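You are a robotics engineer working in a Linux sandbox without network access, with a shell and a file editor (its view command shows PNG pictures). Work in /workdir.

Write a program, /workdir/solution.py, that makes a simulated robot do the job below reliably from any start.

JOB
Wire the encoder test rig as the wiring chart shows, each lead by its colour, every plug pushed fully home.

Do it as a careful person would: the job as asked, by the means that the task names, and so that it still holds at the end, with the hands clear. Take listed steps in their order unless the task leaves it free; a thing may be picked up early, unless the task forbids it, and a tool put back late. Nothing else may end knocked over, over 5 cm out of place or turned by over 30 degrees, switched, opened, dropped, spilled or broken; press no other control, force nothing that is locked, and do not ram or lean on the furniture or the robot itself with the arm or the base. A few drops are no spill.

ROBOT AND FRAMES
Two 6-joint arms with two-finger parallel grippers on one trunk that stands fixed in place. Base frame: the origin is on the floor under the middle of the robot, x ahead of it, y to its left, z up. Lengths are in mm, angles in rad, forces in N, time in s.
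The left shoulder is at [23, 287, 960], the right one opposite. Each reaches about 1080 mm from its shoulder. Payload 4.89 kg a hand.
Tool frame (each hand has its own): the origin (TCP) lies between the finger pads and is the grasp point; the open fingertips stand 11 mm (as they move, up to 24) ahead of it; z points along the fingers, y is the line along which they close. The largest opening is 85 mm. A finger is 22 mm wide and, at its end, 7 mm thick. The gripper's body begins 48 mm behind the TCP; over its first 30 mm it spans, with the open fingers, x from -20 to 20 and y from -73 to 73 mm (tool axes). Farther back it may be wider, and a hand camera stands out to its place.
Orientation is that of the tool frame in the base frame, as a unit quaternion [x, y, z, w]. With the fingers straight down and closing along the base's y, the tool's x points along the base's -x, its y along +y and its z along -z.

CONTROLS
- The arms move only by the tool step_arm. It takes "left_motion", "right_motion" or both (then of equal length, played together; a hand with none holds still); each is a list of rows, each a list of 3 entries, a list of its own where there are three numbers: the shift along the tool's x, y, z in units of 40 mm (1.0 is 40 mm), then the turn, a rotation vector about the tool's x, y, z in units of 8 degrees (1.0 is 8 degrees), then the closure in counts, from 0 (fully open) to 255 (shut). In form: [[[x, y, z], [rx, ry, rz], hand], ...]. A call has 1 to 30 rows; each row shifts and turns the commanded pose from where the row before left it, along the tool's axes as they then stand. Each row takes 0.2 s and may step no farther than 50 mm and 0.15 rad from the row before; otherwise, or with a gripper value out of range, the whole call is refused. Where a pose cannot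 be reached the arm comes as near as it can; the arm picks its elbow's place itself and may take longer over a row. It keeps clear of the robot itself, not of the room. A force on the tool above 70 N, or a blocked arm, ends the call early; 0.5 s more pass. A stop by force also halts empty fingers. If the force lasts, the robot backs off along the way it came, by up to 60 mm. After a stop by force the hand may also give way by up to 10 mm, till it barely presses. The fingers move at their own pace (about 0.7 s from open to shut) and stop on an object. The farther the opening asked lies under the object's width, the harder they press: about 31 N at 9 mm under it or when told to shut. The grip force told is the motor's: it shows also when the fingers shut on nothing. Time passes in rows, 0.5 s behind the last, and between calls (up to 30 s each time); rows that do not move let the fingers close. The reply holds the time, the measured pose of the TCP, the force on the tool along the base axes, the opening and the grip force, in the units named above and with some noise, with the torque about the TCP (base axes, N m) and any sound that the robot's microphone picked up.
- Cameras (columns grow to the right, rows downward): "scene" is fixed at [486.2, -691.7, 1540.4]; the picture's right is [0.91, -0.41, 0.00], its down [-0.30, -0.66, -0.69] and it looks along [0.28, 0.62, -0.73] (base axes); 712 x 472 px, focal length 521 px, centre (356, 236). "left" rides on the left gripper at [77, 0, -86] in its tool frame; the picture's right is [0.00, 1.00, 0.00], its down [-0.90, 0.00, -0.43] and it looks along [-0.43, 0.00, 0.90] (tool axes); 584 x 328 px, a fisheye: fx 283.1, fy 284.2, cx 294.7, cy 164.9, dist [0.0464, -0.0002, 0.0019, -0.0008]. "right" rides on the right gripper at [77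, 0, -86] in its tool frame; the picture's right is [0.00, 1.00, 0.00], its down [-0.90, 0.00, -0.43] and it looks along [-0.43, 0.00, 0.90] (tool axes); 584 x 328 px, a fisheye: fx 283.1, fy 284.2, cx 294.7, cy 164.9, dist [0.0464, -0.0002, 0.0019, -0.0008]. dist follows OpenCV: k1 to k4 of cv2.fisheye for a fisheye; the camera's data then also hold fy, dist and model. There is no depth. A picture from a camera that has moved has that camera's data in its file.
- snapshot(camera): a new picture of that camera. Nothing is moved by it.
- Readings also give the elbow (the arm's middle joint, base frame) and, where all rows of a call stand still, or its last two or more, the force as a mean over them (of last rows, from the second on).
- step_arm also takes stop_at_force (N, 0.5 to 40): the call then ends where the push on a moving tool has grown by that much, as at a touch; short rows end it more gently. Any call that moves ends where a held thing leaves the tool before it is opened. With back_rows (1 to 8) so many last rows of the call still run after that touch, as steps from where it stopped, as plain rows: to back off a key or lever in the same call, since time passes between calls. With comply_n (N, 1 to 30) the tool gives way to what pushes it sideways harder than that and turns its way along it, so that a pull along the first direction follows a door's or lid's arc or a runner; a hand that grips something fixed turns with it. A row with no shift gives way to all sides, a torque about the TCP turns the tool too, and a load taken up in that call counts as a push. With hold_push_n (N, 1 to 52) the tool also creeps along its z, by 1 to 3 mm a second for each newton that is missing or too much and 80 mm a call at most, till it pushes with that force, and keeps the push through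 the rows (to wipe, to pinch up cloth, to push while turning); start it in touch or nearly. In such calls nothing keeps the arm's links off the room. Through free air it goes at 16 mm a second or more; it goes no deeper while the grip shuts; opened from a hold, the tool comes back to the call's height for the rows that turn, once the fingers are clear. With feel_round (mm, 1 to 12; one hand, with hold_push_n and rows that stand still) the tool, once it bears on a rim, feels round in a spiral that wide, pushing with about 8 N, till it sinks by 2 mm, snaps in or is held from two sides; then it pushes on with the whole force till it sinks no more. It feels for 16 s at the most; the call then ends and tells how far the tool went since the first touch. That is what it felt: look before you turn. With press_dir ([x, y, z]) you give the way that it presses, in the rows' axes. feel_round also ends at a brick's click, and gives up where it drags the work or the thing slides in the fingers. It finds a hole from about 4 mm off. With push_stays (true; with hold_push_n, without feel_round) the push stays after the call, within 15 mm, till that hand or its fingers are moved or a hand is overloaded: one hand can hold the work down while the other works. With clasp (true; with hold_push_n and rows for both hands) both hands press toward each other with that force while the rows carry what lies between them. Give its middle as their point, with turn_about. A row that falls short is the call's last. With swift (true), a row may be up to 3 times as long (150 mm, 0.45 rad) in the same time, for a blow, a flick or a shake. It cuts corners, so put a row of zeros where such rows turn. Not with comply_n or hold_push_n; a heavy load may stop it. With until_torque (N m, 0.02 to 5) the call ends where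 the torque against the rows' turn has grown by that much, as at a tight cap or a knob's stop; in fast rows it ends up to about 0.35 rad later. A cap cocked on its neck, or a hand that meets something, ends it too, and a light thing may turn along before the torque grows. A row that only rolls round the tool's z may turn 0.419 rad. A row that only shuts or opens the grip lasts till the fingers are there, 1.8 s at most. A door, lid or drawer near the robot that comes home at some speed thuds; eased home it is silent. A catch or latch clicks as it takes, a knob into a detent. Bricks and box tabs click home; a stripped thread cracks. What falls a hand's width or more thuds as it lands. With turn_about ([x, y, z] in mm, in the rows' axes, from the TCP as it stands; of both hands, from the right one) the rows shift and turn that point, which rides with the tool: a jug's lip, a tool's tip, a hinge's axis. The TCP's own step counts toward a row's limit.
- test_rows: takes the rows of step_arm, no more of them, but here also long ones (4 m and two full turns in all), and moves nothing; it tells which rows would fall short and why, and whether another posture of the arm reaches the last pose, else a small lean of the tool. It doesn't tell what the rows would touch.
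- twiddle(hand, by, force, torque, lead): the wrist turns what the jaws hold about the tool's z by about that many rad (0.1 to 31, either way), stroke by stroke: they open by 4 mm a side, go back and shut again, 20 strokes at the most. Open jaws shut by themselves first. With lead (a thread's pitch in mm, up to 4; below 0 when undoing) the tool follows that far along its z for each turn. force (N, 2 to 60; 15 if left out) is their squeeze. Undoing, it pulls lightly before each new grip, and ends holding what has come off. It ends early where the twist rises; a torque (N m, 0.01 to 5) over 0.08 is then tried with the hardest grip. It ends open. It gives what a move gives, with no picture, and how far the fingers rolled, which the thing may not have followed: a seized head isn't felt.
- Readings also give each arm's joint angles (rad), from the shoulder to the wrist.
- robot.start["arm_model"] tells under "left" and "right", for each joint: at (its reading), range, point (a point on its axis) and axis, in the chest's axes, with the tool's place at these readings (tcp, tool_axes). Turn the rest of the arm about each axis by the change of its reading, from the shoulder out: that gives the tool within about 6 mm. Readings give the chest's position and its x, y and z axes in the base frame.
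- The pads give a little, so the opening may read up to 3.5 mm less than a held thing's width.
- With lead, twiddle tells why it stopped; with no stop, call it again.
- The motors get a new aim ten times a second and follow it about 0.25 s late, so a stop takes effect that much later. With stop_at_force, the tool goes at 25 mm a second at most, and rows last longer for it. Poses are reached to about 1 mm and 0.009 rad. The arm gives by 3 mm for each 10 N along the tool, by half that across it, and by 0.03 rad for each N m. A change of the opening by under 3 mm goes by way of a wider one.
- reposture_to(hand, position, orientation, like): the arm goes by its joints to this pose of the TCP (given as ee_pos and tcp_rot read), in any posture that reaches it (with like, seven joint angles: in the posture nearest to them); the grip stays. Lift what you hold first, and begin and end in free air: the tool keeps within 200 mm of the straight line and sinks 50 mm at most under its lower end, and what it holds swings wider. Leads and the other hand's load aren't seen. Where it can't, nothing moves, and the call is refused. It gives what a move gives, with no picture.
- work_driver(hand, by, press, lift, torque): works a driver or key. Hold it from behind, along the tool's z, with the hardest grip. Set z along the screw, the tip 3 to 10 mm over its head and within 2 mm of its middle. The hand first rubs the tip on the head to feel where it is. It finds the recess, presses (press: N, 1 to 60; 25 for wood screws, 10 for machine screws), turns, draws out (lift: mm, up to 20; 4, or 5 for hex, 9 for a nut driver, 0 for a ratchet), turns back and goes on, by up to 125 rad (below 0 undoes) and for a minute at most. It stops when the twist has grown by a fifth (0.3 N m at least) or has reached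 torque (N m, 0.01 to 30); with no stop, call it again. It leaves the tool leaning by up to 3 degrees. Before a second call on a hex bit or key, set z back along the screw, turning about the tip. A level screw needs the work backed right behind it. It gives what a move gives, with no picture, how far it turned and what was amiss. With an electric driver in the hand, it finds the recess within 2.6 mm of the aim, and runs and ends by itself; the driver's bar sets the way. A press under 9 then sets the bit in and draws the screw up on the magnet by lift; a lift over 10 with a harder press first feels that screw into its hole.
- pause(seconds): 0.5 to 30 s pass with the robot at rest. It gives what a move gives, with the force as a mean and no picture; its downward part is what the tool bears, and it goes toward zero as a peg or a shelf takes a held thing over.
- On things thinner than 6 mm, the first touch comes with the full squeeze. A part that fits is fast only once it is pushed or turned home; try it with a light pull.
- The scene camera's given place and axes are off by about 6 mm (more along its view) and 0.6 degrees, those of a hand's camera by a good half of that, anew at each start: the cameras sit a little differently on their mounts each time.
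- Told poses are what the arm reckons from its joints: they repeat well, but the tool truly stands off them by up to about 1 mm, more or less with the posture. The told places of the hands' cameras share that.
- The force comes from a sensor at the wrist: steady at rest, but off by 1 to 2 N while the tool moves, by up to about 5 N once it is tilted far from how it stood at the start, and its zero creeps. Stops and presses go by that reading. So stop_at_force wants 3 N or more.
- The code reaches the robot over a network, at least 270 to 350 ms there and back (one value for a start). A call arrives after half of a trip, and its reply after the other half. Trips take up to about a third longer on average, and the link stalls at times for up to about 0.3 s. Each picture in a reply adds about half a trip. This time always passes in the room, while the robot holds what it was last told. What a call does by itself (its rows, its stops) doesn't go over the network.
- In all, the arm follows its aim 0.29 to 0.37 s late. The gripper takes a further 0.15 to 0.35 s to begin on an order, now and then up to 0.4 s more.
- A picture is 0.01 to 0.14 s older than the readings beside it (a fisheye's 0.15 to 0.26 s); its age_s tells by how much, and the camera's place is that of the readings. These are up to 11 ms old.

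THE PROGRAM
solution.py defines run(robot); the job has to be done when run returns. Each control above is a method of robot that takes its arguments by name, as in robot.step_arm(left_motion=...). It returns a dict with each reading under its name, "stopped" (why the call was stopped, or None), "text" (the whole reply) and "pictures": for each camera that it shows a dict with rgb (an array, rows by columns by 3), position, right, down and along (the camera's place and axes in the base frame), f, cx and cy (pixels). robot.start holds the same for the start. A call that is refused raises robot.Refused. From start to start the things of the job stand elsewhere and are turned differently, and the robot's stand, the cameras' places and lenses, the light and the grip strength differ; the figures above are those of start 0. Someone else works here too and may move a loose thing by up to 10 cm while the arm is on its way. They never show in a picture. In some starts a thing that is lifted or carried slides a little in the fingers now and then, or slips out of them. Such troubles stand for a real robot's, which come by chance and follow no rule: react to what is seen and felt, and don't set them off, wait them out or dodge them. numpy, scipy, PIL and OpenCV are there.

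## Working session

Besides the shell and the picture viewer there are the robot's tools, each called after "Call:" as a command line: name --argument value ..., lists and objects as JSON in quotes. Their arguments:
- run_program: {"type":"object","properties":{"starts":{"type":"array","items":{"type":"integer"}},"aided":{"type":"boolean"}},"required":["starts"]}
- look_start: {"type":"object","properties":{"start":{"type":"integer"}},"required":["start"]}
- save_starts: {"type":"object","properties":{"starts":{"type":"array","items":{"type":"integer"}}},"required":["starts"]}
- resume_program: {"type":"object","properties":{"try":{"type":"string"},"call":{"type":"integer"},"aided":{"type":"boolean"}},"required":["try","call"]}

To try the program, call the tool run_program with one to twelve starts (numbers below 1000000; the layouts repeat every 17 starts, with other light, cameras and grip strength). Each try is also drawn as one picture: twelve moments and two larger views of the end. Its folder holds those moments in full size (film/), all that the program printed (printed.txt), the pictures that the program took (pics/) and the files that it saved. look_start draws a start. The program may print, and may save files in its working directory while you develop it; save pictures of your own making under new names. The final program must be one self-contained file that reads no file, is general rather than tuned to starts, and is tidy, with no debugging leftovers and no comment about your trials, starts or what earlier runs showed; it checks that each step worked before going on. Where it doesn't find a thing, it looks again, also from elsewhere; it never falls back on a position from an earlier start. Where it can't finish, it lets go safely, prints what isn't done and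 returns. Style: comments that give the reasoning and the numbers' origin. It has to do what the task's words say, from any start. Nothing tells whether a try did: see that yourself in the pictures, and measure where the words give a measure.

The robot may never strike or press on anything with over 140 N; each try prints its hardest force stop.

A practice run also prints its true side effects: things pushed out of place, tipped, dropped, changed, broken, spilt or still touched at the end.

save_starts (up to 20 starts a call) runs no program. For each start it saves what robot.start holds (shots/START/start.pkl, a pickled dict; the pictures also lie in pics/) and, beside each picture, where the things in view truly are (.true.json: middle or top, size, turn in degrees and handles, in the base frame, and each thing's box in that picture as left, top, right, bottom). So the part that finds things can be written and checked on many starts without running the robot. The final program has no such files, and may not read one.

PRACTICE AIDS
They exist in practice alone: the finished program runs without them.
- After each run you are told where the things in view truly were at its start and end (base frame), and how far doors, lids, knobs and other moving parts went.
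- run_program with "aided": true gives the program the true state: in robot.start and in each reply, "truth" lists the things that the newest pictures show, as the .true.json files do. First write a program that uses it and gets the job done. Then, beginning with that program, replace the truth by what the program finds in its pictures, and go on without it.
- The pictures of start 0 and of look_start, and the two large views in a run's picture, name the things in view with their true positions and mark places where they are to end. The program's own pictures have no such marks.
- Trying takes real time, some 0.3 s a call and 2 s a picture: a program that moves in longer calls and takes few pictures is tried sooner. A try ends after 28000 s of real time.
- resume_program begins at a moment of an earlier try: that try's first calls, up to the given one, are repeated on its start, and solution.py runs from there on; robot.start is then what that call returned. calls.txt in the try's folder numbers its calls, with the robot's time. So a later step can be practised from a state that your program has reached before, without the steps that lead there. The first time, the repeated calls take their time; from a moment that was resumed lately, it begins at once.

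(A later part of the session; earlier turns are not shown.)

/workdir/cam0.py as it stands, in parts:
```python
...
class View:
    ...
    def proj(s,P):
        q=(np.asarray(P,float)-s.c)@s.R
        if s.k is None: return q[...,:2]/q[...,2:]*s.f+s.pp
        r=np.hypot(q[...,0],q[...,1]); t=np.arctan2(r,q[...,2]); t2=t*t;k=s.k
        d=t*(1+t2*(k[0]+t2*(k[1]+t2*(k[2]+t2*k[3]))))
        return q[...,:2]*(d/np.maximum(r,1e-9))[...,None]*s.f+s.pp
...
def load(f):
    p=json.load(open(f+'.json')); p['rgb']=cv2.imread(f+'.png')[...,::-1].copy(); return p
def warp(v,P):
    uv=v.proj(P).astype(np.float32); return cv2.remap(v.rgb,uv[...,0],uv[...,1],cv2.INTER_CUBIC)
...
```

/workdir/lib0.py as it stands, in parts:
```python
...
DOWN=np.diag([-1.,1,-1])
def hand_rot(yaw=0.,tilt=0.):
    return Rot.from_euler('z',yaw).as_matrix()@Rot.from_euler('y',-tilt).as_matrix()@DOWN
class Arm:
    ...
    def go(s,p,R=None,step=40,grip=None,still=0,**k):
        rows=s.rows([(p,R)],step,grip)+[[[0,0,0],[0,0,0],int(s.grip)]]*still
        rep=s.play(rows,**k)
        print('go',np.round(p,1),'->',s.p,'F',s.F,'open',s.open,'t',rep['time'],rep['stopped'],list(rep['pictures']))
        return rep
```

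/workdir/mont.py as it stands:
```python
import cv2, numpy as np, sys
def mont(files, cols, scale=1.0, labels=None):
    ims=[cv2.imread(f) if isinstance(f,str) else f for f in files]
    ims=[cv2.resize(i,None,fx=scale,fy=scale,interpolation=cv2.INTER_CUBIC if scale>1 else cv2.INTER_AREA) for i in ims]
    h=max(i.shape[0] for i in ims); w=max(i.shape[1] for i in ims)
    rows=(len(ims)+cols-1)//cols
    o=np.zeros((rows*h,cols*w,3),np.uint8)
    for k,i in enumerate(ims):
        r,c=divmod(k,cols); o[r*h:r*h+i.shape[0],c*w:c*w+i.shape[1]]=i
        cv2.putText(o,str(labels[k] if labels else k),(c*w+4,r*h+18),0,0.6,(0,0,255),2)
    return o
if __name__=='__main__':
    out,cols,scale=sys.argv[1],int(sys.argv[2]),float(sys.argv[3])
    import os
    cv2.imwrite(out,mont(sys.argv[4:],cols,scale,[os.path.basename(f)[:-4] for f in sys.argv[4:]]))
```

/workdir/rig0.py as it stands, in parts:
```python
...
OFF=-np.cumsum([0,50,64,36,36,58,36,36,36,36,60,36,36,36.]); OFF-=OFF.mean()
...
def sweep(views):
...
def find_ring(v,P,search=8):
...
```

Call:
run_program --starts '[0,1,3,7,11,15]' --aided true

```text
start 0: the program ran to its end; ended at 75 s after 48 calls; force stops 0; side effects: none; picture: runs/003_start0/film.png
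truly, at the start (base frame, mm): yellow test lead middle [660.0, 254.0, 742.0]; yellow test plug middle [767.0, 256.0, 746.0], turned -112.0 degrees; yellow test plug middle [736.0, 178.0, 746.0], turned -112.0 degrees; red test lead middle [684.0, 86.0, 742.0]; red test plug middle [781.0, 131.0, 746.0], turned -85.0 degrees; red test plug middle [784.0, 47.0, 746.0], turned -91.0 degrees; green test lead middle [686.0, 75.0, 744.0]; green test plug middle [791.0, 91.0, 746.0], turned -102.0 degrees; green test plug middle [776.0, 19.0, 746.0], turned -102.0 degrees; black test lead middle [663.0, -69.0, 742.0]; black test plug middle [766.0, -38.0, 746.0], turned -96.0 degrees; black test plug middle [757.0, -121.0, 746.0], turned -96.0 degrees; white test lead middle [690.0, -191.0, 742.0]; white test plug middle [797.0, -193.0, 746.0], turned -114.0 degrees; white test plug middle [763.0, -269.0, 746.0], turned -114.0 degrees; blue test lead middle [638.0, -371.0, 742.0]
truly, at the end (base frame, mm): yellow test lead middle [660.0, 254.0, 742.0]; yellow test plug middle [767.0, 256.0, 746.0], turned -112.0 degrees; yellow test plug middle [736.0, 178.0, 746.0], turned -112.0 degrees; red test lead middle [684.0, 86.0, 742.0]; red test plug middle [781.0, 131.0, 746.0], turned -85.0 degrees; red test plug middle [784.0, 47.0, 746.0], turned -91.0 degrees; green test lead middle [686.0, 75.0, 744.0]; green test plug middle [791.0, 91.0, 746.0], turned -102.0 degrees; green test plug middle [776.0, 19.0, 746.0], turned -102.0 degrees; black test lead middle [663.0, -69.0, 742.0]; black test plug middle [766.0, -38.0, 746.0], turned -96.0 degrees; black test plug middle [757.0, -121.0, 746.0], turned -96.0 degrees; white test lead middle [690.0, -191.0, 742.0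]; white test plug middle [797.0, -193.0, 746.0], turned -114.0 degrees; white test plug middle [763.0, -269.0, 746.0], turned -114.0 degrees; blue test lead middle [638.0, -371.0, 742.0]
go [ 600  200 1000] -> [ 599.3  200.1 1000.5] F [-0.4  0.2 -0.3] open 85.3 t 1.8 None []
go [ 600 -200 1000] -> [ 599.8 -200.6  999.9] F [-0.3 -0.4 -0.1] open 85.3 t 4.3 None []
rig 0.92031914 896.0 -40.0 775.0
go [ 520 -450 1050] -> [ 519.5 -449.7 1050.2] F [ 0.   0.7 -0.2] open 85.3 t 7.4 None []
go [746.  90. 900.] -> [746.5  90.8 899.2] F [-0.3  0.2 -0.4] open 85.3 t 10.0 None []
go [826. 170. 840.] -> [825.8 169.6 840.2] F [ 0.3  0.  -0.5] open 85.3 t 12.6 None []
go [826.  90. 840.] -> [825.9  89.8 839.7] F [ 0.2  0.5 -0.2] open 85.3 t 14.8 None []
go [826.   0. 840.] -> [ 8.262e+02 -2.000e-01  8.395e+02] F [-0.1  0.5 -0.8] open 85.3 t 17.2 None []
go [826.  90. 840.] -> [826.5  90.  839.5] F [ 0.  -0.5 -0.1] open 85.3 t 20.2 None []
go [826.  90. 840.] -> [826.4  90.7 840.5] F [-0.4 -0.1 -0.8] open 85.3 t 24.3 None []
go [806.  90. 850.] -> [806.2  89.3 850.3] F [-0.4  1.2 -1.7] open 85.3 t 27.6 None []
go [816.  90. 850.] -> [815.2  90.6 849.9] F [ 0.1 -0.2  0.3] open 85.3 t 30.8 None []
go [746. 290. 940.] -> [745.4 289.7 939.5] F [-0.4 -0.2 -0.5] open 85.3 t 33.8 None []
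go [746.  70. 940.] -> [746.6  70.  939.4] F [0.  0.  0.2] open 85.3 t 36.8 None []
go [ 520  450 1050] -> [ 520.1  449.9 1051.2] F [ 0.3 -0.1 -0.4] open 85.3 t 40.6 None []
go [ 746. -170.  900.] -> [ 746.5 -169.5  899.9] F [ 1.  -0.3 -0.6] open 85.3 t 43.9 None []
go [ 826. -250.  840.] -> [ 826.  -250.6  839.9] F [ 0.3 -0.2 -0.6] open 85.3 t 46.5 None []
go [ 826. -170.  840.] -> [ 826.2 -169.5  840. ] F [ 0.7 -0.6 -0.6] open 85.3 t 48.9 None []
go [826. -80. 840.] -> [825.9 -80.  839.5] F [ 0.8  0.  -0.8] open 85.3 t 51.3 None []
go [ 826. -170.  840.] -> [ 826.3 -170.2  840.5] F [ 0.  -0.4 -0.8] open 85.3 t 54.3 None []
go [ 826. -170.  840.] -> [ 826.3 -170.2  840.5] F [ 0.   0.  -0.8] open 85.3 t 58.3 None []
go [ 806. -170.  850.] -> [ 805.9 -170.4  849.7] F [ 0.5 -0.6 -0.6] open 85.3 t 61.4 None []
go [ 816. -170.  850.] -> [ 816.  -169.9  850.4] F [ 0.1  0.3 -0.8] open 85.3 t 64.7 None []
go [ 746. -370.  940.] -> [ 745.4 -369.4  940.4] F [ 0.4  0.3 -0.6] open 85.3 t 67.8 None []
go [ 746. -150.  940.] -> [ 746.5 -149.2  940.1] F [-0.2 -0.1 -0.4] open 85.3 t 70.8 None []
go [ 806.  -70. 1000.] -> [806.8 -70.9 999.1] F [ 0.  -1.5 -1.4] open 85.3 t 74.0 None []

start 1: the program ran to its end; ended at 73 s after 48 calls; force stops 0; side effects: none; picture: runs/003_start1/film.png
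truly, at the start (base frame, mm): yellow test lead middle [593.0, 395.0, 742.0]; yellow test plug middle [689.0, 441.0, 746.0], turned -88.0 degrees; yellow test plug middle [693.0, 357.0, 746.0], turned -88.0 degrees; red test lead middle [491.0, 287.0, 742.0]; red test plug middle [595.0, 311.0, 746.0], turned -100.0 degrees; red test plug middle [580.0, 229.0, 746.0], turned -100.0 degrees; green test lead middle [537.0, 175.0, 742.0]; green test plug middle [644.0, 178.0, 746.0], turned -111.0 degrees; green test plug middle [614.0, 100.0, 746.0], turned -111.0 degrees; black test lead middle [579.0, -103.0, 742.0]; black test plug middle [674.0, -53.0, 746.0], turned -85.0 degrees; black test plug middle [681.0, -136.0, 746.0], turned -85.0 degrees; white test lead middle [508.0, -17.0, 743.0]; white test plug middle [614.0, -3.0, 746.0], turned -105.0 degrees; white test plug middle [592.0, -84.0, 747.0], turned -106.0 degrees; blue test lead middle [464.0, -203.0, 742.0]
truly, at the end (base frame, mm): yellow test lead middle [593.0, 395.0, 742.0]; yellow test plug middle [689.0, 441.0, 746.0], turned -88.0 degrees; yellow test plug middle [693.0, 357.0, 746.0], turned -88.0 degrees; red test lead middle [491.0, 287.0, 742.0]; red test plug middle [595.0, 311.0, 746.0], turned -100.0 degrees; red test plug middle [580.0, 229.0, 746.0], turned -100.0 degrees; green test lead middle [537.0, 175.0, 742.0]; green test plug middle [644.0, 178.0, 746.0], turned -111.0 degrees; green test plug middle [614.0, 100.0, 746.0], turned -111.0 degrees; black test lead middle [579.0, -103.0, 742.0]; black test plug middle [674.0, -53.0, 746.0], turned -85.0 degrees; black test plug middle [681.0, -136.0, 746.0], turned -85.0 degrees; white test lead middle [508.0, -17.0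, 743.0]; white test plug middle [614.0, -3.0, 746.0], turned -105.0 degrees; white test plug middle [592.0, -84.0, 747.0], turned -106.0 degrees; blue test lead middle [464.0, -203.0, 742.0]
go [ 600  200 1000] -> [ 599.6  199.5 1000.4] F [0.  1.  0.9] open 85.3 t 2.2 None []
go [ 600 -200 1000] -> [ 599.8 -200.8  999.9] F [-1.3  0.4  0.6] open 85.3 t 4.7 None []
rig 0.9191497 740.0 64.0 773.0
go [ 520 -450 1050] -> [ 519.2 -449.6 1049.4] F [ 0.6 -0.7 -0.2] open 85.3 t 7.6 None []
go [590. 194. 900.] -> [590.5 194.2 899.8] F [1.  0.7 1.4] open 85.3 t 9.6 None []
go [670. 274. 840.] -> [670.1 274.7 839.8] F [0.6 0.3 0.4] open 85.3 t 12.2 None []
go [670. 194. 840.] -> [670.  193.4 839.9] F [0.5 1.  0.4] open 85.3 t 14.6 None []
go [670. 104. 840.] -> [669.8 104.1 840.1] F [0.9 1.  0.6] open 85.3 t 17.0 None []
go [670. 194. 840.] -> [670.7 194.4 839.8] F [0.4 0.3 0.7] open 85.3 t 20.0 None []
go [670. 194. 840.] -> [669.6 193.7 839.6] F [-0.1  0.1  1.2] open 85.3 t 23.9 None []
go [650. 194. 850.] -> [649.7 193.8 849.9] F [1.5 1.3 1.1] open 85.3 t 27.2 None []
go [660. 194. 850.] -> [660.2 194.2 849.7] F [-0.2  0.6  0.3] open 85.3 t 30.4 None []
go [590. 394. 940.] -> [589.2 394.4 939. ] F [ 0.6  0.4 -0.1] open 85.3 t 33.4 None []
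go [590. 174. 940.] -> [590.4 173.9 939.8] F [0.1 0.3 0.5] open 85.3 t 36.4 None []
go [ 520  450 1050] -> [ 520.3  450.5 1049.1] F [0.1 0.4 0.2] open 85.3 t 39.4 None []
go [590. -66. 900.] -> [590.8 -66.6 897.3] F [-0.7 -0.7  0.8] open 85.3 t 43.0 None []
go [ 670. -146.  840.] -> [ 670.3 -146.6  840.1] F [-0.7 -0.2  0.6] open 85.3 t 45.5 None []
go [670. -66. 840.] -> [670.7 -65.5 840.5] F [-0.6 -0.3  0.9] open 85.3 t 47.9 None []
go [670.  24. 840.] -> [669.2  24.  840.1] F [-0.5  0.   0.7] open 85.3 t 50.3 None []
go [670. -66. 840.] -> [670.1 -66.2 840.5] F [-0.6  0.4  0.3] open 85.3 t 53.2 None []
go [670. -66. 840.] -> [670.1 -66.3 839.8] F [ 0.1 -0.1  0.6] open 85.3 t 57.2 None []
go [650. -66. 850.] -> [649.8 -65.8 850. ] F [-1.2  0.4  1.1] open 85.3 t 60.4 None []
go [660. -66. 850.] -> [660.3 -66.1 850.2] F [-0.4 -0.8 -0.3] open 85.3 t 63.7 None []
go [ 590. -266.  940.] -> [ 590.6 -266.5  939. ] F [-0.2  0.4  0.5] open 85.3 t 66.6 None []
go [590. -46. 940.] -> [590.  -45.5 941.1] F [-0.6 -0.4 -0.2] open 85.3 t 69.6 None []
go [ 650.   34. 1000.] -> [ 650.1   32.6 1000.7] F [-2.   1.4  1.2] open 85.3 t 72.8 None []

start 3: the program ran to its end; ended at 78 s after 48 calls; force stops 0; side effects: none; picture: runs/003_start3/film.png
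truly, at the start (base frame, mm): yellow test lead middle [742.0, 212.0, 742.0]; yellow test plug middle [840.0, 256.0, 746.0], turned -89.0 degrees; yellow test plug middle [842.0, 172.0, 746.0], turned -89.0 degrees; red test lead middle [646.0, 95.0, 742.0]; red test plug middle [754.0, 97.0, 746.0], turned -112.0 degrees; red test plug middle [722.0, 20.0, 746.0], turned -112.0 degrees; green test lead middle [713.0, -192.0, 745.0]; green test plug middle [789.0, -116.0, 746.0], turned -68.0 degrees; green test plug middle [820.0, -193.0, 746.0], turned -69.0 degrees; black test lead middle [717.0, -190.0, 743.0]; black test plug middle [819.0, -154.0, 746.0], turned -90.0 degrees; black test plug middle [813.0, -238.0, 746.0], turned -93.0 degrees; white test lead middle [675.0, -305.0, 742.0]; white test plug middle [780.0, -283.0, 746.0], turned -101.0 degrees; white test plug middle [764.0, -366.0, 746.0], turned -101.0 degrees; blue test lead middle [765.0, -543.0, 742.0]
truly, at the end (base frame, mm): yellow test lead middle [742.0, 212.0, 742.0]; yellow test plug middle [840.0, 256.0, 746.0], turned -89.0 degrees; yellow test plug middle [842.0, 172.0, 746.0], turned -89.0 degrees; red test lead middle [646.0, 95.0, 742.0]; red test plug middle [754.0, 97.0, 746.0], turned -112.0 degrees; red test plug middle [722.0, 20.0, 746.0], turned -112.0 degrees; green test lead middle [713.0, -192.0, 745.0]; green test plug middle [789.0, -116.0, 746.0], turned -68.0 degrees; green test plug middle [820.0, -193.0, 746.0], turned -69.0 degrees; black test lead middle [717.0, -190.0, 743.0]; black test plug middle [819.0, -154.0, 746.0], turned -90.0 degrees; black test plug middle [813.0, -238.0, 746.0], turned -93.0 degrees; white test lead middle [675.0, -305.0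, 742.0]; white test plug middle [780.0, -283.0, 746.0], turned -101.0 degrees; white test plug middle [764.0, -366.0, 746.0], turned -101.0 degrees; blue test lead middle [765.0, -543.0, 742.0]
go [ 600  200 1000] -> [ 600.   200.1 1000. ] F [ 0.  -0.5  0.3] open 85.3 t 1.9 None []
go [ 600 -200 1000] -> [ 599.7 -199.7 1000. ] F [-0.8 -1.   0.8] open 85.3 t 5.2 None []
rig 0.92158157 896.0 -144.0 765.0
go [ 520 -450 1050] -> [ 520.8 -450.8 1050.4] F [-0.1  0.   0.4] open 85.3 t 8.4 None []
go [746. -14. 900.] -> [746.4 -14.1 900.9] F [ 0.6 -0.2  0. ] open 85.3 t 11.3 None []
go [826.  66. 840.] -> [826.4  66.  840.1] F [-0.1  0.2  0. ] open 85.3 t 14.0 None []
go [826. -14. 840.] -> [824.9 -14.2 839.8] F [ 0.   1.4 -0.3] open 85.3 t 16.5 None []
go [ 826. -104.  840.] -> [ 825.9 -103.7  840.2] F [ 0.2  0.5 -0.2] open 85.3 t 19.0 None []
go [826. -14. 840.] -> [826.8 -14.5 839.6] F [-0.4 -0.1 -0.6] open 85.3 t 22.1 None []
go [826. -14. 840.] -> [826.1 -13.5 840.1] F [ 0.2  0.1 -0.1] open 85.3 t 26.3 None []
go [806. -14. 850.] -> [805.1 -14.3 849.7] F [-0.7 -1.4 -0.3] open 85.3 t 29.6 None []
go [816. -14. 850.] -> [816.5 -13.1 850.5] F [-0.1  0.6 -0.4] open 85.3 t 32.9 None []
go [746. 186. 940.] -> [745.5 185.  940.8] F [ 0.7  0.6 -0.7] open 85.3 t 36.0 None []
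go [746. -34. 940.] -> [746.9 -33.8 940.3] F [-0.1  0.4  0. ] open 85.3 t 39.2 None []
go [ 520  450 1050] -> [ 522.   450.7 1050.7] F [ 0.  -0.1 -0.7] open 85.3 t 43.6 None []
go [ 746. -274.  900.] -> [ 746.  -274.6  899. ] F [-1.5 -0.4  0.9] open 85.3 t 46.8 None []
go [ 826. -354.  840.] -> [ 825.9 -354.7  840.6] F [-0.8  0.4  0.3] open 85.3 t 49.5 None []
go [ 826. -274.  840.] -> [ 826.3 -273.1  840.1] F [-1.2 -0.5  0.8] open 85.3 t 52.0 None []
go [ 826. -184.  840.] -> [ 826.  -184.6  840.1] F [-0.6 -0.9  1.2] open 85.3 t 54.5 None []
go [ 826. -274.  840.] -> [ 825.3 -273.6  839.7] F [-0.3 -0.3  0.5] open 85.3 t 57.6 None []
go [ 826. -274.  840.] -> [ 825.9 -274.6  839.3] F [-0.6 -0.1  0.6] open 85.3 t 61.7 None []
go [ 806. -274.  850.] -> [ 806.2 -274.3  850.5] F [-1.5 -0.6  2. ] open 85.3 t 65.0 None []
go [ 816. -274.  850.] -> [ 816.3 -274.   850. ] F [ 0.5  0.3 -0.3] open 85.3 t 68.3 None []
go [ 746. -474.  940.] -> [ 745.8 -474.1  939.3] F [0.3 0.4 0.6] open 85.3 t 71.4 None []
go [ 746. -254.  940.] -> [ 744.9 -253.8  940.4] F [ 0.4 -0.4  0.2] open 85.3 t 74.5 None []
go [ 806. -174. 1000.] -> [ 805.8 -174.  1000.5] F [-2.6 -0.4  1.6] open 85.3 t 77.8 None []

start 7: the program ran to its end; ended at 77 s after 48 calls; force stops 0; side effects: none; picture: runs/003_start7/film.png
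truly, at the start (base frame, mm): yellow test lead middle [730.0, 355.0, 742.0]; yellow test plug middle [829.0, 398.0, 746.0], turned -89.0 degrees; yellow test plug middle [830.0, 314.0, 746.0], turned -89.0 degrees; red test lead middle [720.0, 175.0, 742.0]; red test plug middle [790.0, 256.0, 746.0], turned -64.0 degrees; red test plug middle [827.0, 180.0, 746.0], turned -64.0 degrees; green test lead middle [726.0, 56.0, 743.0]; green test plug middle [813.0, 118.0, 746.0], turned -77.0 degrees; green test plug middle [831.0, 36.0, 746.0], turned -78.0 degrees; black test lead middle [740.0, 20.0, 742.0]; black test plug middle [830.0, 78.0, 746.0], turned -80.0 degrees; black test plug middle [845.0, -5.0, 746.0], turned -80.0 degrees; white test lead middle [722.0, -197.0, 742.0]; white test plug middle [819.0, -152.0, 746.0], turned -88.0 degrees; white test plug middle [822.0, -236.0, 746.0], turned -88.0 degrees; blue test lead middle [760.0, -338.0, 742.0]
truly, at the end (base frame, mm): yellow test lead middle [730.0, 355.0, 742.0]; yellow test plug middle [829.0, 398.0, 746.0], turned -89.0 degrees; yellow test plug middle [830.0, 314.0, 746.0], turned -89.0 degrees; red test lead middle [720.0, 175.0, 742.0]; red test plug middle [790.0, 256.0, 746.0], turned -64.0 degrees; red test plug middle [827.0, 180.0, 746.0], turned -64.0 degrees; green test lead middle [726.0, 56.0, 743.0]; green test plug middle [813.0, 118.0, 746.0], turned -77.0 degrees; green test plug middle [831.0, 36.0, 746.0], turned -78.0 degrees; black test lead middle [740.0, 20.0, 742.0]; black test plug middle [830.0, 78.0, 746.0], turned -80.0 degrees; black test plug middle [845.0, -5.0, 746.0], turned -80.0 degrees; white test lead middle [722.0, -197.0, 742.0]; white test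 plug middle [819.0, -152.0, 746.0], turned -88.0 degrees; white test plug middle [822.0, -236.0, 746.0], turned -88.0 degrees; blue test lead middle [760.0, -338.0, 742.0]
go [ 600  200 1000] -> [599.7 200.4 999.9] F [ 0.  -0.7 -1.1] open 85.3 t 2.0 None []
go [ 600 -200 1000] -> [ 600.2 -200.4  999.8] F [ 1.1 -0.3  0.9] open 85.3 t 4.6 None []
rig 0.92289555 890.0 10.0 769.0
go [ 520 -450 1050] -> [ 520.5 -450.6 1050.5] F [0.  0.6 0. ] open 85.3 t 7.6 None []
go [740. 140. 900.] -> [739.1 139.3 899.2] F [ 0.  -0.7 -1.3] open 85.3 t 10.0 None []
go [820. 220. 840.] -> [819.4 220.5 840.2] F [ 0.  -1.1 -0.9] open 85.3 t 12.7 None []
go [820. 140. 840.] -> [820.8 140.3 839.9] F [ 0.1 -0.4 -1.3] open 85.3 t 15.2 None []
go [820.  50. 840.] -> [820.   49.9 840.1] F [ 0.  -0.4 -1.2] open 85.3 t 17.8 None []
go [820. 140. 840.] -> [819.9 140.1 840.5] F [-0.5 -1.1 -1.3] open 85.3 t 20.9 None []
go [820. 140. 840.] -> [820.4 139.8 840.2] F [-0.7  0.1 -1.2] open 85.3 t 25.0 None []
go [800. 140. 850.] -> [800.1 140.3 849.9] F [ 0.7 -2.4 -1.5] open 85.3 t 28.3 None []
go [810. 140. 850.] -> [810.  139.9 849.6] F [-0.2  0.5 -0.7] open 85.3 t 31.7 None []
go [740. 340. 940.] -> [739.1 340.8 939.4] F [-0.4 -0.8 -0.4] open 85.3 t 34.8 None []
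go [740. 120. 940.] -> [740.6 119.7 939.7] F [ 0.1  0.  -0.5] open 85.3 t 37.9 None []
go [ 520  450 1050] -> [ 520.7  449.8 1050. ] F [-0.4 -0.2 -0.1] open 85.3 t 41.8 None []
go [ 740. -120.  900.] -> [ 740.4 -120.9  898.6] F [ 0.5 -0.3  0.8] open 85.3 t 45.4 None []
go [ 820. -200.  840.] -> [ 820.1 -200.3  840.5] F [ 0.3 -0.4  0.8] open 85.3 t 48.1 None []
go [ 820. -120.  840.] -> [ 820.  -120.   839.7] F [ 0.5 -0.5  0.7] open 85.3 t 50.6 None []
go [820. -30. 840.] -> [819.9 -29.5 839.2] F [ 0.6 -0.4  0.5] open 85.3 t 53.1 None []
go [ 820. -120.  840.] -> [ 820.6 -119.8  840.1] F [0.9 0.3 0. ] open 85.3 t 56.2 None []
go [ 820. -120.  840.] -> [ 819.8 -120.2  840.1] F [ 0.3 -0.3  1. ] open 85.3 t 60.4 None []
go [ 800. -120.  850.] -> [ 799.9 -120.8  850. ] F [1.4 0.1 1.2] open 85.3 t 63.7 None []
go [ 810. -120.  850.] -> [ 810.2 -119.6  849.8] F [-0.1 -0.5  0.5] open 85.3 t 67.0 None []
go [ 740. -320.  940.] -> [ 740.1 -319.9  940.6] F [0.3 0.4 0.4] open 85.3 t 70.1 None []
go [ 740. -100.  940.] -> [ 739.5 -100.   939.5] F [-0.4 -0.3  0.4] open 85.3 t 73.2 None []
go [ 800.  -20. 1000.] -> [ 799.5  -19.7 1000. ] F [ 1.6 -0.1  1.3] open 85.3 t 76.6 None []

start 11: the program ran to its end; ended at 74 s after 48 calls; force stops 0; side effects: none; picture: runs/003_start11/film.png
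truly, at the start (base frame, mm): yellow test lead middle [531.0, 330.0, 742.0]; yellow test plug middle [636.0, 353.0, 746.0], turned -101.0 degrees; yellow test plug middle [621.0, 270.0, 746.0], turned -101.0 degrees; red test lead middle [518.0, 112.0, 744.0]; red test plug middle [569.0, 206.0, 746.0], turned -52.0 degrees; red test plug middle [621.0, 141.0, 746.0], turned -52.0 degrees; green test lead middle [561.0, 64.0, 742.0]; green test plug middle [665.0, 92.0, 746.0], turned -98.0 degrees; green test plug middle [653.0, 9.0, 746.0], turned -98.0 degrees; black test lead middle [570.0, -185.0, 742.0]; black test plug middle [667.0, -139.0, 746.0], turned -88.0 degrees; black test plug middle [670.0, -223.0, 746.0], turned -88.0 degrees; white test lead middle [493.0, -104.0, 743.0]; white test plug middle [600.0, -110.0, 746.0], turned -116.0 degrees; white test plug middle [563.0, -185.0, 746.0], turned -117.0 degrees; blue test lead middle [532.0, -312.0, 742.0]
truly, at the end (base frame, mm): yellow test lead middle [531.0, 330.0, 742.0]; yellow test plug middle [636.0, 353.0, 746.0], turned -101.0 degrees; yellow test plug middle [621.0, 270.0, 746.0], turned -101.0 degrees; red test lead middle [518.0, 112.0, 744.0]; red test plug middle [569.0, 206.0, 746.0], turned -52.0 degrees; red test plug middle [621.0, 141.0, 746.0], turned -52.0 degrees; green test lead middle [561.0, 64.0, 742.0]; green test plug middle [665.0, 92.0, 746.0], turned -98.0 degrees; green test plug middle [653.0, 9.0, 746.0], turned -98.0 degrees; black test lead middle [570.0, -185.0, 742.0]; black test plug middle [667.0, -139.0, 746.0], turned -88.0 degrees; black test plug middle [670.0, -223.0, 746.0], turned -88.0 degrees; white test lead middle [493.0, -104.0, 743.0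]; white test plug middle [600.0, -110.0, 746.0], turned -116.0 degrees; white test plug middle [563.0, -185.0, 746.0], turned -117.0 degrees; blue test lead middle [532.0, -312.0, 742.0]
go [ 600  200 1000] -> [ 599.8  199.9 1000.5] F [-0.4  0.2 -0.4] open 85.2 t 1.8 None []
go [ 600 -200 1000] -> [ 600.  -199.7 1000.3] F [ 1.2 -0.2  0. ] open 85.2 t 4.2 None []
rig 0.901468 740.0 -32.0 773.0
go [ 520 -450 1050] -> [ 519.8 -450.8 1048.9] F [-0.1  0.3  0. ] open 85.2 t 7.3 None []
go [590.  98. 900.] -> [589.9  98.2 899.1] F [0. 0. 0.] open 85.2 t 9.4 None []
go [670. 178. 840.] -> [669.9 178.3 839.8] F [-0.3 -0.4 -0.5] open 85.2 t 12.0 None []
go [670.  98. 840.] -> [669.7  97.8 840.6] F [-0.9  0.3 -0.4] open 85.2 t 14.4 None []
go [670.   8. 840.] -> [670.    8.3 839.5] F [-0.2 -0.2 -0.4] open 85.2 t 16.8 None []
go [670.  98. 840.] -> [670.   97.4 841. ] F [ 0.4  0.  -0.5] open 85.2 t 19.8 None []
go [670.  98. 840.] -> [670.6  98.9 839.3] F [-0.6  0.4  0.1] open 85.2 t 23.8 None []
go [650.  98. 850.] -> [649.2  97.7 850.6] F [-0.3 -0.7 -1.1] open 85.2 t 27.0 None []
go [660.  98. 850.] -> [660.4  97.8 849.2] F [-0.1  0.1 -0.1] open 85.2 t 30.2 None []
go [590. 298. 940.] -> [589.2 297.5 940.2] F [-0.3  0.   0. ] open 85.2 t 33.1 None []
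go [590.  78. 940.] -> [589.2  77.3 939.3] F [-0.3  0.   0.2] open 85.2 t 36.2 None []
go [ 520  450 1050] -> [ 520.6  450.8 1051.4] F [-0.5  0.2 -0.3] open 85.2 t 39.6 None []
go [ 590. -162.  900.] -> [ 588.4 -162.2  899.4] F [ 1.  -0.6 -0.4] open 85.2 t 42.7 None []
go [ 670. -242.  840.] -> [ 670.7 -242.3  839.4] F [ 0.8 -0.1  0.2] open 85.2 t 45.4 None []
go [ 670. -162.  840.] -> [ 670.  -161.6  840.2] F [ 1.  -0.4 -0.4] open 85.2 t 47.8 None []
go [670. -72. 840.] -> [670.3 -72.2 839.9] F [ 1.7 -0.2  0.2] open 85.2 t 50.2 None []
go [ 670. -162.  840.] -> [ 669.4 -161.9  840.4] F [-0.2 -0.5 -0.6] open 85.2 t 53.2 None []
go [ 670. -162.  840.] -> [ 669.5 -161.7  839.7] F [ 0.9  1.2 -1. ] open 85.2 t 57.3 None []
go [ 650. -162.  850.] -> [ 650.5 -162.4  850.7] F [ 2.6 -0.4 -0.4] open 85.2 t 60.6 None []
go [ 660. -162.  850.] -> [ 659.9 -161.4  850. ] F [-0.7 -0.7 -0.1] open 85.2 t 63.8 None []
go [ 590. -362.  940.] -> [ 589.7 -362.1  938.9] F [-0.8 -0.6 -0.8] open 85.2 t 66.9 None []
go [ 590. -142.  940.] -> [ 588.1 -140.8  940.9] F [-0.1 -0.3 -0.2] open 85.2 t 70.0 None []
go [ 650.  -62. 1000.] -> [ 650.5  -62.1 1000. ] F [ 2.2 -1.2  0.3] open 85.2 t 73.2 None []

start 15: the program ran to its end; ended at 76 s after 48 calls; force stops 0; side effects: none; picture: runs/003_start15/film.png
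truly, at the start (base frame, mm): yellow test lead middle [663.0, 230.0, 742.0]; yellow test plug middle [759.0, 278.0, 746.0], turned -87.0 degrees; yellow test plug middle [764.0, 194.0, 746.0], turned -87.0 degrees; red test lead middle [736.0, 41.0, 742.0]; red test plug middle [841.0, 60.0, 746.0], turned -103.0 degrees; red test plug middle [822.0, -22.0, 746.0], turned -103.0 degrees; green test lead middle [672.0, -5.0, 744.0]; green test plug middle [777.0, 16.0, 746.0], turned -101.0 degrees; green test plug middle [761.0, -65.0, 746.0], turned -101.0 degrees; black test lead middle [742.0, -123.0, 742.0]; black test plug middle [844.0, -89.0, 746.0], turned -95.0 degrees; black test plug middle [837.0, -173.0, 746.0], turned -95.0 degrees; white test lead middle [736.0, -247.0, 742.0]; white test plug middle [843.0, -246.0, 746.0], turned -113.0 degrees; white test plug middle [811.0, -323.0, 746.0], turned -113.0 degrees; blue test lead middle [607.0, -427.0, 741.0]
truly, at the end (base frame, mm): yellow test lead middle [663.0, 230.0, 742.0]; yellow test plug middle [759.0, 278.0, 746.0], turned -87.0 degrees; yellow test plug middle [764.0, 194.0, 746.0], turned -87.0 degrees; red test lead middle [736.0, 41.0, 742.0]; red test plug middle [841.0, 60.0, 746.0], turned -103.0 degrees; red test plug middle [822.0, -22.0, 746.0], turned -103.0 degrees; green test lead middle [672.0, -5.0, 744.0]; green test plug middle [777.0, 16.0, 746.0], turned -101.0 degrees; green test plug middle [761.0, -65.0, 746.0], turned -101.0 degrees; black test lead middle [742.0, -123.0, 742.0]; black test plug middle [844.0, -89.0, 746.0], turned -95.0 degrees; black test plug middle [837.0, -173.0, 746.0], turned -95.0 degrees; white test lead middle [736.0, -247.0, 742.0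]; white test plug middle [843.0, -246.0, 746.0], turned -113.0 degrees; white test plug middle [811.0, -323.0, 746.0], turned -113.0 degrees; blue test lead middle [607.0, -427.0, 741.0]
go [ 600  200 1000] -> [600.6 200.4 999.5] F [ 1.3 -0.4  0.1] open 85.1 t 1.9 None []
go [ 600 -200 1000] -> [ 599.5 -199.7 1000.3] F [0.1 0.4 0.3] open 85.1 t 4.4 None []
rig 0.9079079 890.0 -86.0 765.0
go [ 520 -450 1050] -> [ 521.2 -451.3 1050.1] F [0.4 0.4 0. ] open 85.1 t 7.4 None []
go [740.  44. 900.] -> [740.1  43.8 899.5] F [ 1.   0.  -0.3] open 85.1 t 10.0 None []
go [820. 124. 840.] -> [819.3 124.4 840. ] F [ 0.9 -0.7  0.5] open 85.1 t 12.7 None []
go [820.  44. 840.] -> [820.4  43.8 840.3] F [ 1.2  0.  -0.4] open 85.1 t 15.1 None []
go [820. -46. 840.] -> [820.2 -45.8 840.1] F [ 1.3  0.4 -0.3] open 85.1 t 17.6 None []
go [820.  44. 840.] -> [820.3  44.1 840.1] F [ 0.9 -0.3 -0.6] open 85.1 t 20.7 None []
go [820.  44. 840.] -> [820.1  43.7 840. ] F [ 0.8 -0.3  0.4] open 85.1 t 24.8 None []
go [800.  44. 850.] -> [799.6  44.2 850.2] F [ 2.2 -0.5 -0.4] open 85.1 t 28.1 None []
go [810.  44. 850.] -> [810.1  44.3 849.9] F [ 0.4 -0.1 -0.1] open 85.1 t 31.4 None []
go [740. 244. 940.] -> [739.5 244.  940.2] F [ 0.  -0.1  0.1] open 85.1 t 34.5 None []
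go [740.  24. 940.] -> [740.4  23.7 939.5] F [ 0.3 -0.2 -0.1] open 85.1 t 37.6 None []
go [ 520  450 1050] -> [ 520.5  449.9 1049.7] F [0.2 0.2 0.2] open 85.1 t 41.7 None []
go [ 740. -216.  900.] -> [ 739.5 -216.   898.4] F [0.2 0.6 0. ] open 85.1 t 44.9 None []
go [ 820. -296.  840.] -> [ 820.1 -296.2  840. ] F [0.3 0.9 0.2] open 85.1 t 47.5 None []
go [ 820. -216.  840.] -> [ 819.4 -215.6  840.1] F [0.5 0.  0.1] open 85.1 t 50.0 None []
go [ 820. -126.  840.] -> [ 820.3 -126.   840.6] F [0.3 0.3 0.4] open 85.1 t 52.5 None []
go [ 820. -216.  840.] -> [ 818.7 -216.3  839.9] F [ 0.1  0.7 -0.3] open 85.1 t 55.6 None []
go [ 820. -216.  840.] -> [ 820.7 -216.5  840.3] F [ 0.5  0.5 -0.3] open 85.1 t 59.7 None []
go [ 800. -216.  850.] -> [ 799.9 -216.   850.3] F [ 0.5  0.8 -0.2] open 85.1 t 63.0 None []
go [ 810. -216.  850.] -> [ 809.6 -216.3  849.2] F [-0.3  0.3  0.2] open 85.1 t 66.2 None []
go [ 740. -416.  940.] -> [ 739.6 -415.   940.9] F [ 0.5  0.7 -0.5] open 85.1 t 69.4 None []
go [ 740. -196.  940.] -> [ 741.  -195.7  940.3] F [ 0.1  0.1 -0.1] open 85.1 t 72.5 None []
go [ 800. -116. 1000.] -> [ 800.  -116.9 1000.1] F [ 0.2  0.7 -0.5] open 85.1 t 75.8 None []
```

```bash
cd /workdir; cat > t2.py <<'E'
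import pickle,sys
exec(open('cam0.py').read()); exec(open('rig0.py').read())
np.set_printoptions(precision=2,suppress=True,linewidth=200)
import copy
def fixed(v,x):
    w=copy.copy(v); w.c=v.c+v.R@x[:3]; w.R=v.R@Rot.from_rotvec(x[3:6]/1000).as_matrix(); return w
for st in [0,1,3,7,11,15]:
    log=pickle.load(open(f'runs/003_start{st}/log.pkl','rb'))
    sc,X,Y,Z=sweep([View(l['pic']) for l in log[:2]])
    for side in ['left','right']:
        L=[l for l in log if l['side']==side and l['tag'] in('cal','top')]
        vs=[View(l['pic']) for l in L]
        x=np.zeros(6); S=np.stack([X+0*OFF,Y+OFF,Z+0*OFF],1)
        for it in range(3):
            obs=[]
            for i,v in enumerate(vs):
                w=fixed(v,x)
                for j in range(14):
                    if abs(S[j,1]-v.c[1])>260: continue
                    r=find_ring(w,S[j],12 if it==0 else 4)
                    if r and r[1]>0.88: obs.append((i,j,*r[0]))
            obs=np.array(obs); I=obs[:,0].astype(int);J=obs[:,1].astype(int)
            def pts(z): return np.stack([z[6]+z[9]*OFF/1000,z[7]+OFF,z[8]+z[10]*OFF/1000],1)
            def res(z):
                P=pts(z); o=np.zeros((len(obs),2))
                for i,v in enumerate(vs): o[I==i]=fixed(v,z).proj(P[J[I==i]])
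                return np.r_[(o-obs[:,2:]).ravel(),z[:3]/30,z[3:6]/50]
            r=least_squares(res,np.r_[x,X,Y,Z,0,0],loss='soft_l1',f_scale=.5); x=r.x[:6]; S=pts(r.x)
        e=r.fun[:-6].reshape(-1,2)
        print(st,side,len(obs),r.x,'rms',np.sqrt((e**2).mean()).round(2))
        if st in(0,1):
            print('  per socket',np.array([e[J==j,0].mean() if (J==j).any() else 0 for j in range(14)]))
            print('  per view',np.array([e[I==j].mean(0) if (I==j).any() else [0,0] for j in range(len(vs))]).T)
        # told camera in tool frame
    l=L[0];v=vs[0]
    print('   cam in tool',np.array([l['R'].T@(View(l['pic']).c-l['p']) for l in L[:3]]).ravel())
E
python3 t2.py
```

```text
0 left 80 [ -4.34  -1.95  -1.55  -3.69   6.73  -5.67 889.83 -37.2  772.34  -4.1    1.19] rms 0.29
  per socket [ 0.03  0.07  0.09  0.13  0.27 -0.6  -0.41 -0.18  0.02  0.16 -0.39 -0.09  0.    0.  ]
  per view [[ 0.13  0.1   0.09 -0.51 -0.17 -0.05  0.09  0.1   0.42 -0.09]
 [ 0.11  0.01  0.14 -0.03 -0.06 -0.2   0.03 -0.01 -0.14  0.09]]
0 right 83 [  2.01  -2.52   4.6    7.19   4.94  -2.1  889.85 -36.02 771.2    0.72   0.08] rms 0.37
  per socket [ 0.    0.   -0.07  0.21  0.23 -0.2  -0.1   0.17  0.35  0.52 -0.41 -0.24 -0.14 -0.14]
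  per view [[ 0.18 -0.85 -0.03  0.59  0.07  0.06 -0.28 -0.11 -0.19  0.22]
 [-0.05  0.01  0.02 -0.13  0.04 -0.09  0.11  0.06  0.02  0.07]]
   cam in tool [ 76.81  -0.6  -85.53  76.96  -0.32 -85.93  76.79  -1.02 -85.78]
1 left 77 [  0.68  -0.14  -1.31   5.87   1.02  -2.04 740.53  63.13 771.66  -3.66   2.03] rms 0.26
  per socket [-0.03 -0.01  0.07  0.2   0.28 -0.57 -0.39 -0.15  0.17  0.19 -0.5  -0.13  0.    0.  ]
  per view [[ 0.01  0.03  0.06 -0.46 -0.12 -0.03  0.13  0.06  0.36  0.  ]
 [-0.02  0.09  0.1  -0.08 -0.02 -0.16  0.06  0.04 -0.28  0.22]]
1 right 82 [ -2.99  -0.01  -3.09  -1.03   1.1   -3.52 739.36  63.94 771.14   0.62  -1.08] rms 0.31
  per socket [ 0.    0.    0.11  0.35  0.27 -0.34 -0.13  0.18  0.35  0.45 -0.33 -0.21 -0.21 -0.09]
  per view [[ 0.22 -0.52 -0.06  0.57 -0.04 -0.06 -0.03 -0.07 -0.49  0.27]
 [-0.02 -0.11  0.29 -0.08 -0.03 -0.02  0.02 -0.03  0.07  0.01]]
   cam in tool [ 77.14  -0.33 -85.95  77.18   0.1  -86.    77.61   0.   -86.02]
3 left 79 [   1.47   -0.34   -2.04   -4.12    1.06    0.24  890.71 -137.24  771.7    -2.4     2.77] rms 0.29
3 right 80 [   2.78   -4.18   -2.96   -7.18   -1.19   -3.78  890.11 -136.22  771.63    2.52   -0.31] rms 0.34
   cam in tool [ 77.46  -0.1  -86.26  77.27   0.48 -86.14  77.29  -0.28 -85.93]
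7 left 76 [  0.34   2.13   2.78  -3.61   2.61   0.18 890.85  12.89 771.29  -3.52   1.26] rms 0.28
7 right 79 [ -0.89  -1.52  -1.49  -0.05   7.27  -0.53 889.66  13.03 769.67   1.51  -0.24] rms 0.27
   cam in tool [ 77.4    0.41 -85.83  77.26   0.32 -86.01  77.3    0.27 -85.82]
11 left 79 [  0.66  -1.17  -0.15  -1.32  -2.68  -0.   740.41 -37.31 772.19  -3.34   0.65] rms 0.28
11 right 81 [ -2.75  -1.36   2.11   0.47  -4.74  -0.17 740.8  -37.09 772.47  -0.1   -0.62] rms 0.29
   cam in tool [ 76.78  -0.52 -85.74  76.93  -0.18 -86.14  76.74  -0.4  -85.79]
15 left 77 [  0.36   1.3   -6.18  -5.17  -0.27   2.02 890.22 -88.5  771.29  -2.11   2.24] rms 0.27
15 right 82 [  1.26  -0.78  -2.69   0.97   0.52  -7.95 890.42 -85.86 771.02   0.76  -0.89] rms 0.26
   cam in tool [ 76.62   0.22 -85.58  76.57   0.52 -86.05  76.4    0.02 -85.91]
```

```bash
cd /workdir; cat > t3.py <<'E'
import pickle,sys,copy
exec(open('cam0.py').read()); exec(open('rig0.py').read())
def fixed(v,x):
    w=copy.copy(v); w.c=v.c+v.R@x[:3]; w.R=v.R@Rot.from_rotvec(x[3:6]/1000).as_matrix(); return w
log=pickle.load(open(f'runs/003_start0/log.pkl','rb'))
x=np.array([2.01,-2.52,4.6,7.19,4.94,-2.1])
L=[l for l in log if l['side']=='right']
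out=[]
for k,(c,yaw) in [(2,((797,-193),-24)),(3,((763,-269),-24)),(5,((766,-38),-6)),(4,((757,-121),-6)),(5,((776,19),-12)),(11,((776,19),-12))]:
    v=fixed(View(L[k]['pic']),x)
    a=np.arange(-45,45,1/8.);b=np.arange(-15,15,1/8.); A,B=np.meshgrid(a,b); t=np.radians(yaw)
    P=np.stack([c[0]+A*np.cos(t)-B*np.sin(t),c[1]+A*np.sin(t)+B*np.cos(t),746+0*A],-1)
    im=warp(v,P)
    for m in range(-40,41,5): im[:(16 if m%10==0 else 8),(m+45)*8]=(255,0,0)
    im[:40,360]=(255,0,0); im[[72,168],:20]=(255,0,0)
    out.append(im)
from mont import mont
cv2.imwrite('v/a.png',mont([o[...,::-1].copy() for o in out],2))
E
python3 t3.py
```

```text
(no output)
```

View /workdir/v/a.png

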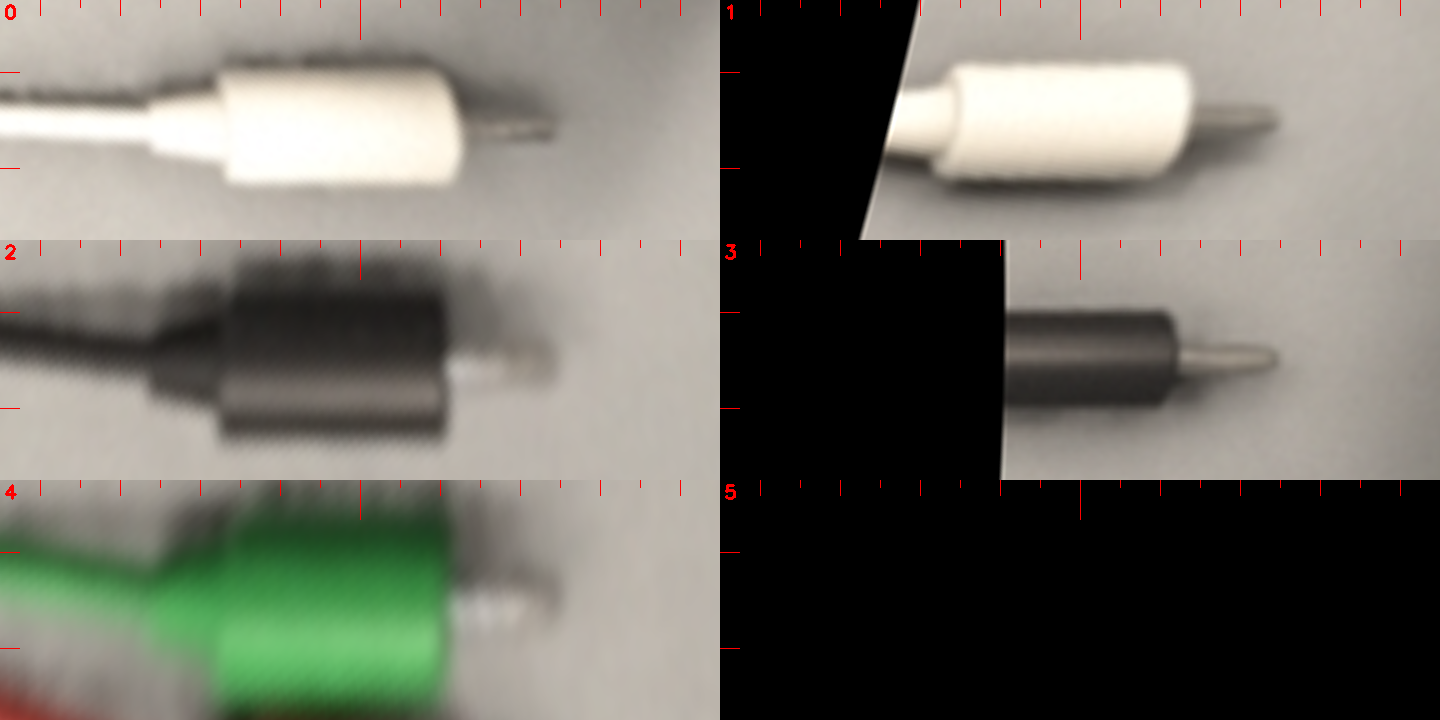

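```bash
cd /workdir; cat > e3.py <<'E'
def cnt(w): return int(round((86.6-w)/0.342))
def run(robot):
    import builtins
    f=open('log.txt','w'); globals()['print']=lambda *a: (builtins.print(*a,file=f),f.flush())
    np.set_printoptions(suppress=True,precision=2)
    A=Arm(robot,'right'); L=Arm(robot,'left')
    L.go([500,450,1100],DOWN)
    def snap(c='right'):
        p=robot.snapshot(camera=c); print('   ',[ (t['centre'],t.get('yaw'),t.get('tilt')) for t in p['truth'] if t['name']=='black test plug'])
    T=0.21
    for w,t in [(22,0),(11,0),(11,T),(22,T)]:
        A.go([825,-110,780],hand_rot(0,t),grip=cnt(w),still=4)
        r=A.go([825,-110,750],hand_rot(0,t),step=2,stop_at_force=4); print(r['text'][:0])
        A.go(A.p,None,still=3)
        if t==T and w==22: ztouch=A.p[2]
    A.go([825,-110,800],hand_rot(0,T))
    yaw=np.radians(-6); u=np.array([np.cos(yaw),np.sin(yaw),0]); R=hand_rot(yaw,T)
    c=np.array([757,-121,746.])-3*u
    p=c-u*(1+16*np.sin(T)); p[2]=ztouch+1.2
    A.go(p+[0,0,40],R,still=2); snap()
    A.go(p+[0,0,6],R,still=2)
    A.go(p,R,step=2,still=2); snap()
    off=R.T@(c-A.p); print('off',off)
    A.go(A.p,None,grip=255,still=6); snap()
    A.go(A.p+[0,0,45],None,still=2); snap()
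    R=hand_rot(0,T); S=np.array([890,-28.3,771.3])
    q=S-R@off-[28,0,0]
    A.go(q-[15,0,-10],R,still=2); snap(); snap('scene')
    A.go(q-[3,0,0],R,step=5,still=2); snap()
    for d in [0,2,4,6,8,10,12,14,16,18,20]:
        r=A.go(q+[d,0,0],R,step=1,still=3); print('     d',d,r['right_mean force'],r['right_moment'])
        if d in (2,8,14): snap()
        if abs(r['right_mean force'][0])>25: break
    print(r['text']); snap()
    A.go(A.p-[2,0,0],None,step=1,still=3)
    A.go(A.p,None,grip=cnt(20),still=5); snap()
    A.go(A.p+[-5,0,60],None,still=3); snap(); snap('scene')
E
cat lib0.py cam0.py rig0.py e3.py > solution.py
```

```text
(no output)
```

Call:
run_program --starts '[0]' --aided true

```text
start 0: the program ran to its end; ended at 69 s after 40 calls; force stops 0; side effects: none; picture: runs/004_start0/film.png
truly, at the start (base frame, mm): yellow test lead middle [660.0, 254.0, 742.0]; yellow test plug middle [767.0, 256.0, 746.0], turned -112.0 degrees; yellow test plug middle [736.0, 178.0, 746.0], turned -112.0 degrees; red test lead middle [684.0, 86.0, 742.0]; red test plug middle [781.0, 131.0, 746.0], turned -85.0 degrees; red test plug middle [784.0, 47.0, 746.0], turned -91.0 degrees; green test lead middle [686.0, 75.0, 744.0]; green test plug middle [791.0, 91.0, 746.0], turned -102.0 degrees; green test plug middle [776.0, 19.0, 746.0], turned -102.0 degrees; black test lead middle [663.0, -69.0, 742.0]; black test plug middle [766.0, -38.0, 746.0], turned -96.0 degrees; black test plug middle [757.0, -121.0, 746.0], turned -96.0 degrees; white test lead middle [690.0, -191.0, 742.0]; white test plug middle [797.0, -193.0, 746.0], turned -114.0 degrees; white test plug middle [763.0, -269.0, 746.0], turned -114.0 degrees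; blue test lead middle [638.0, -371.0, 742.0]
truly, at the end (base frame, mm): yellow test lead middle [660.0, 254.0, 742.0]; yellow test plug middle [767.0, 256.0, 746.0], turned -112.0 degrees; yellow test plug middle [736.0, 178.0, 746.0], turned -112.0 degrees; red test lead middle [684.0, 86.0, 742.0]; red test plug middle [781.0, 131.0, 746.0], turned -85.0 degrees; red test plug middle [784.0, 47.0, 746.0], turned -91.0 degrees; green test lead middle [686.0, 75.0, 744.0]; green test plug middle [791.0, 91.0, 746.0], turned -102.0 degrees; green test plug middle [776.0, 19.0, 746.0], turned -102.0 degrees; black test lead middle [735.0, -39.0, 743.0]; black test plug middle [805.0, -7.0, 746.0], turned -103.0 degrees; black test plug middle [848.0, -24.0, 746.0], turned -66.0 degrees; white test lead middle [690.0, -191.0, 742.0]; white test plug middle [797.0, -193.0, 746.0], turned -114.0 degrees; white test plug middle [763.0, -269.0, 746.0], turned -114.0 degrees; blue test lead middle [638.0, -371.0, 742.0]
```

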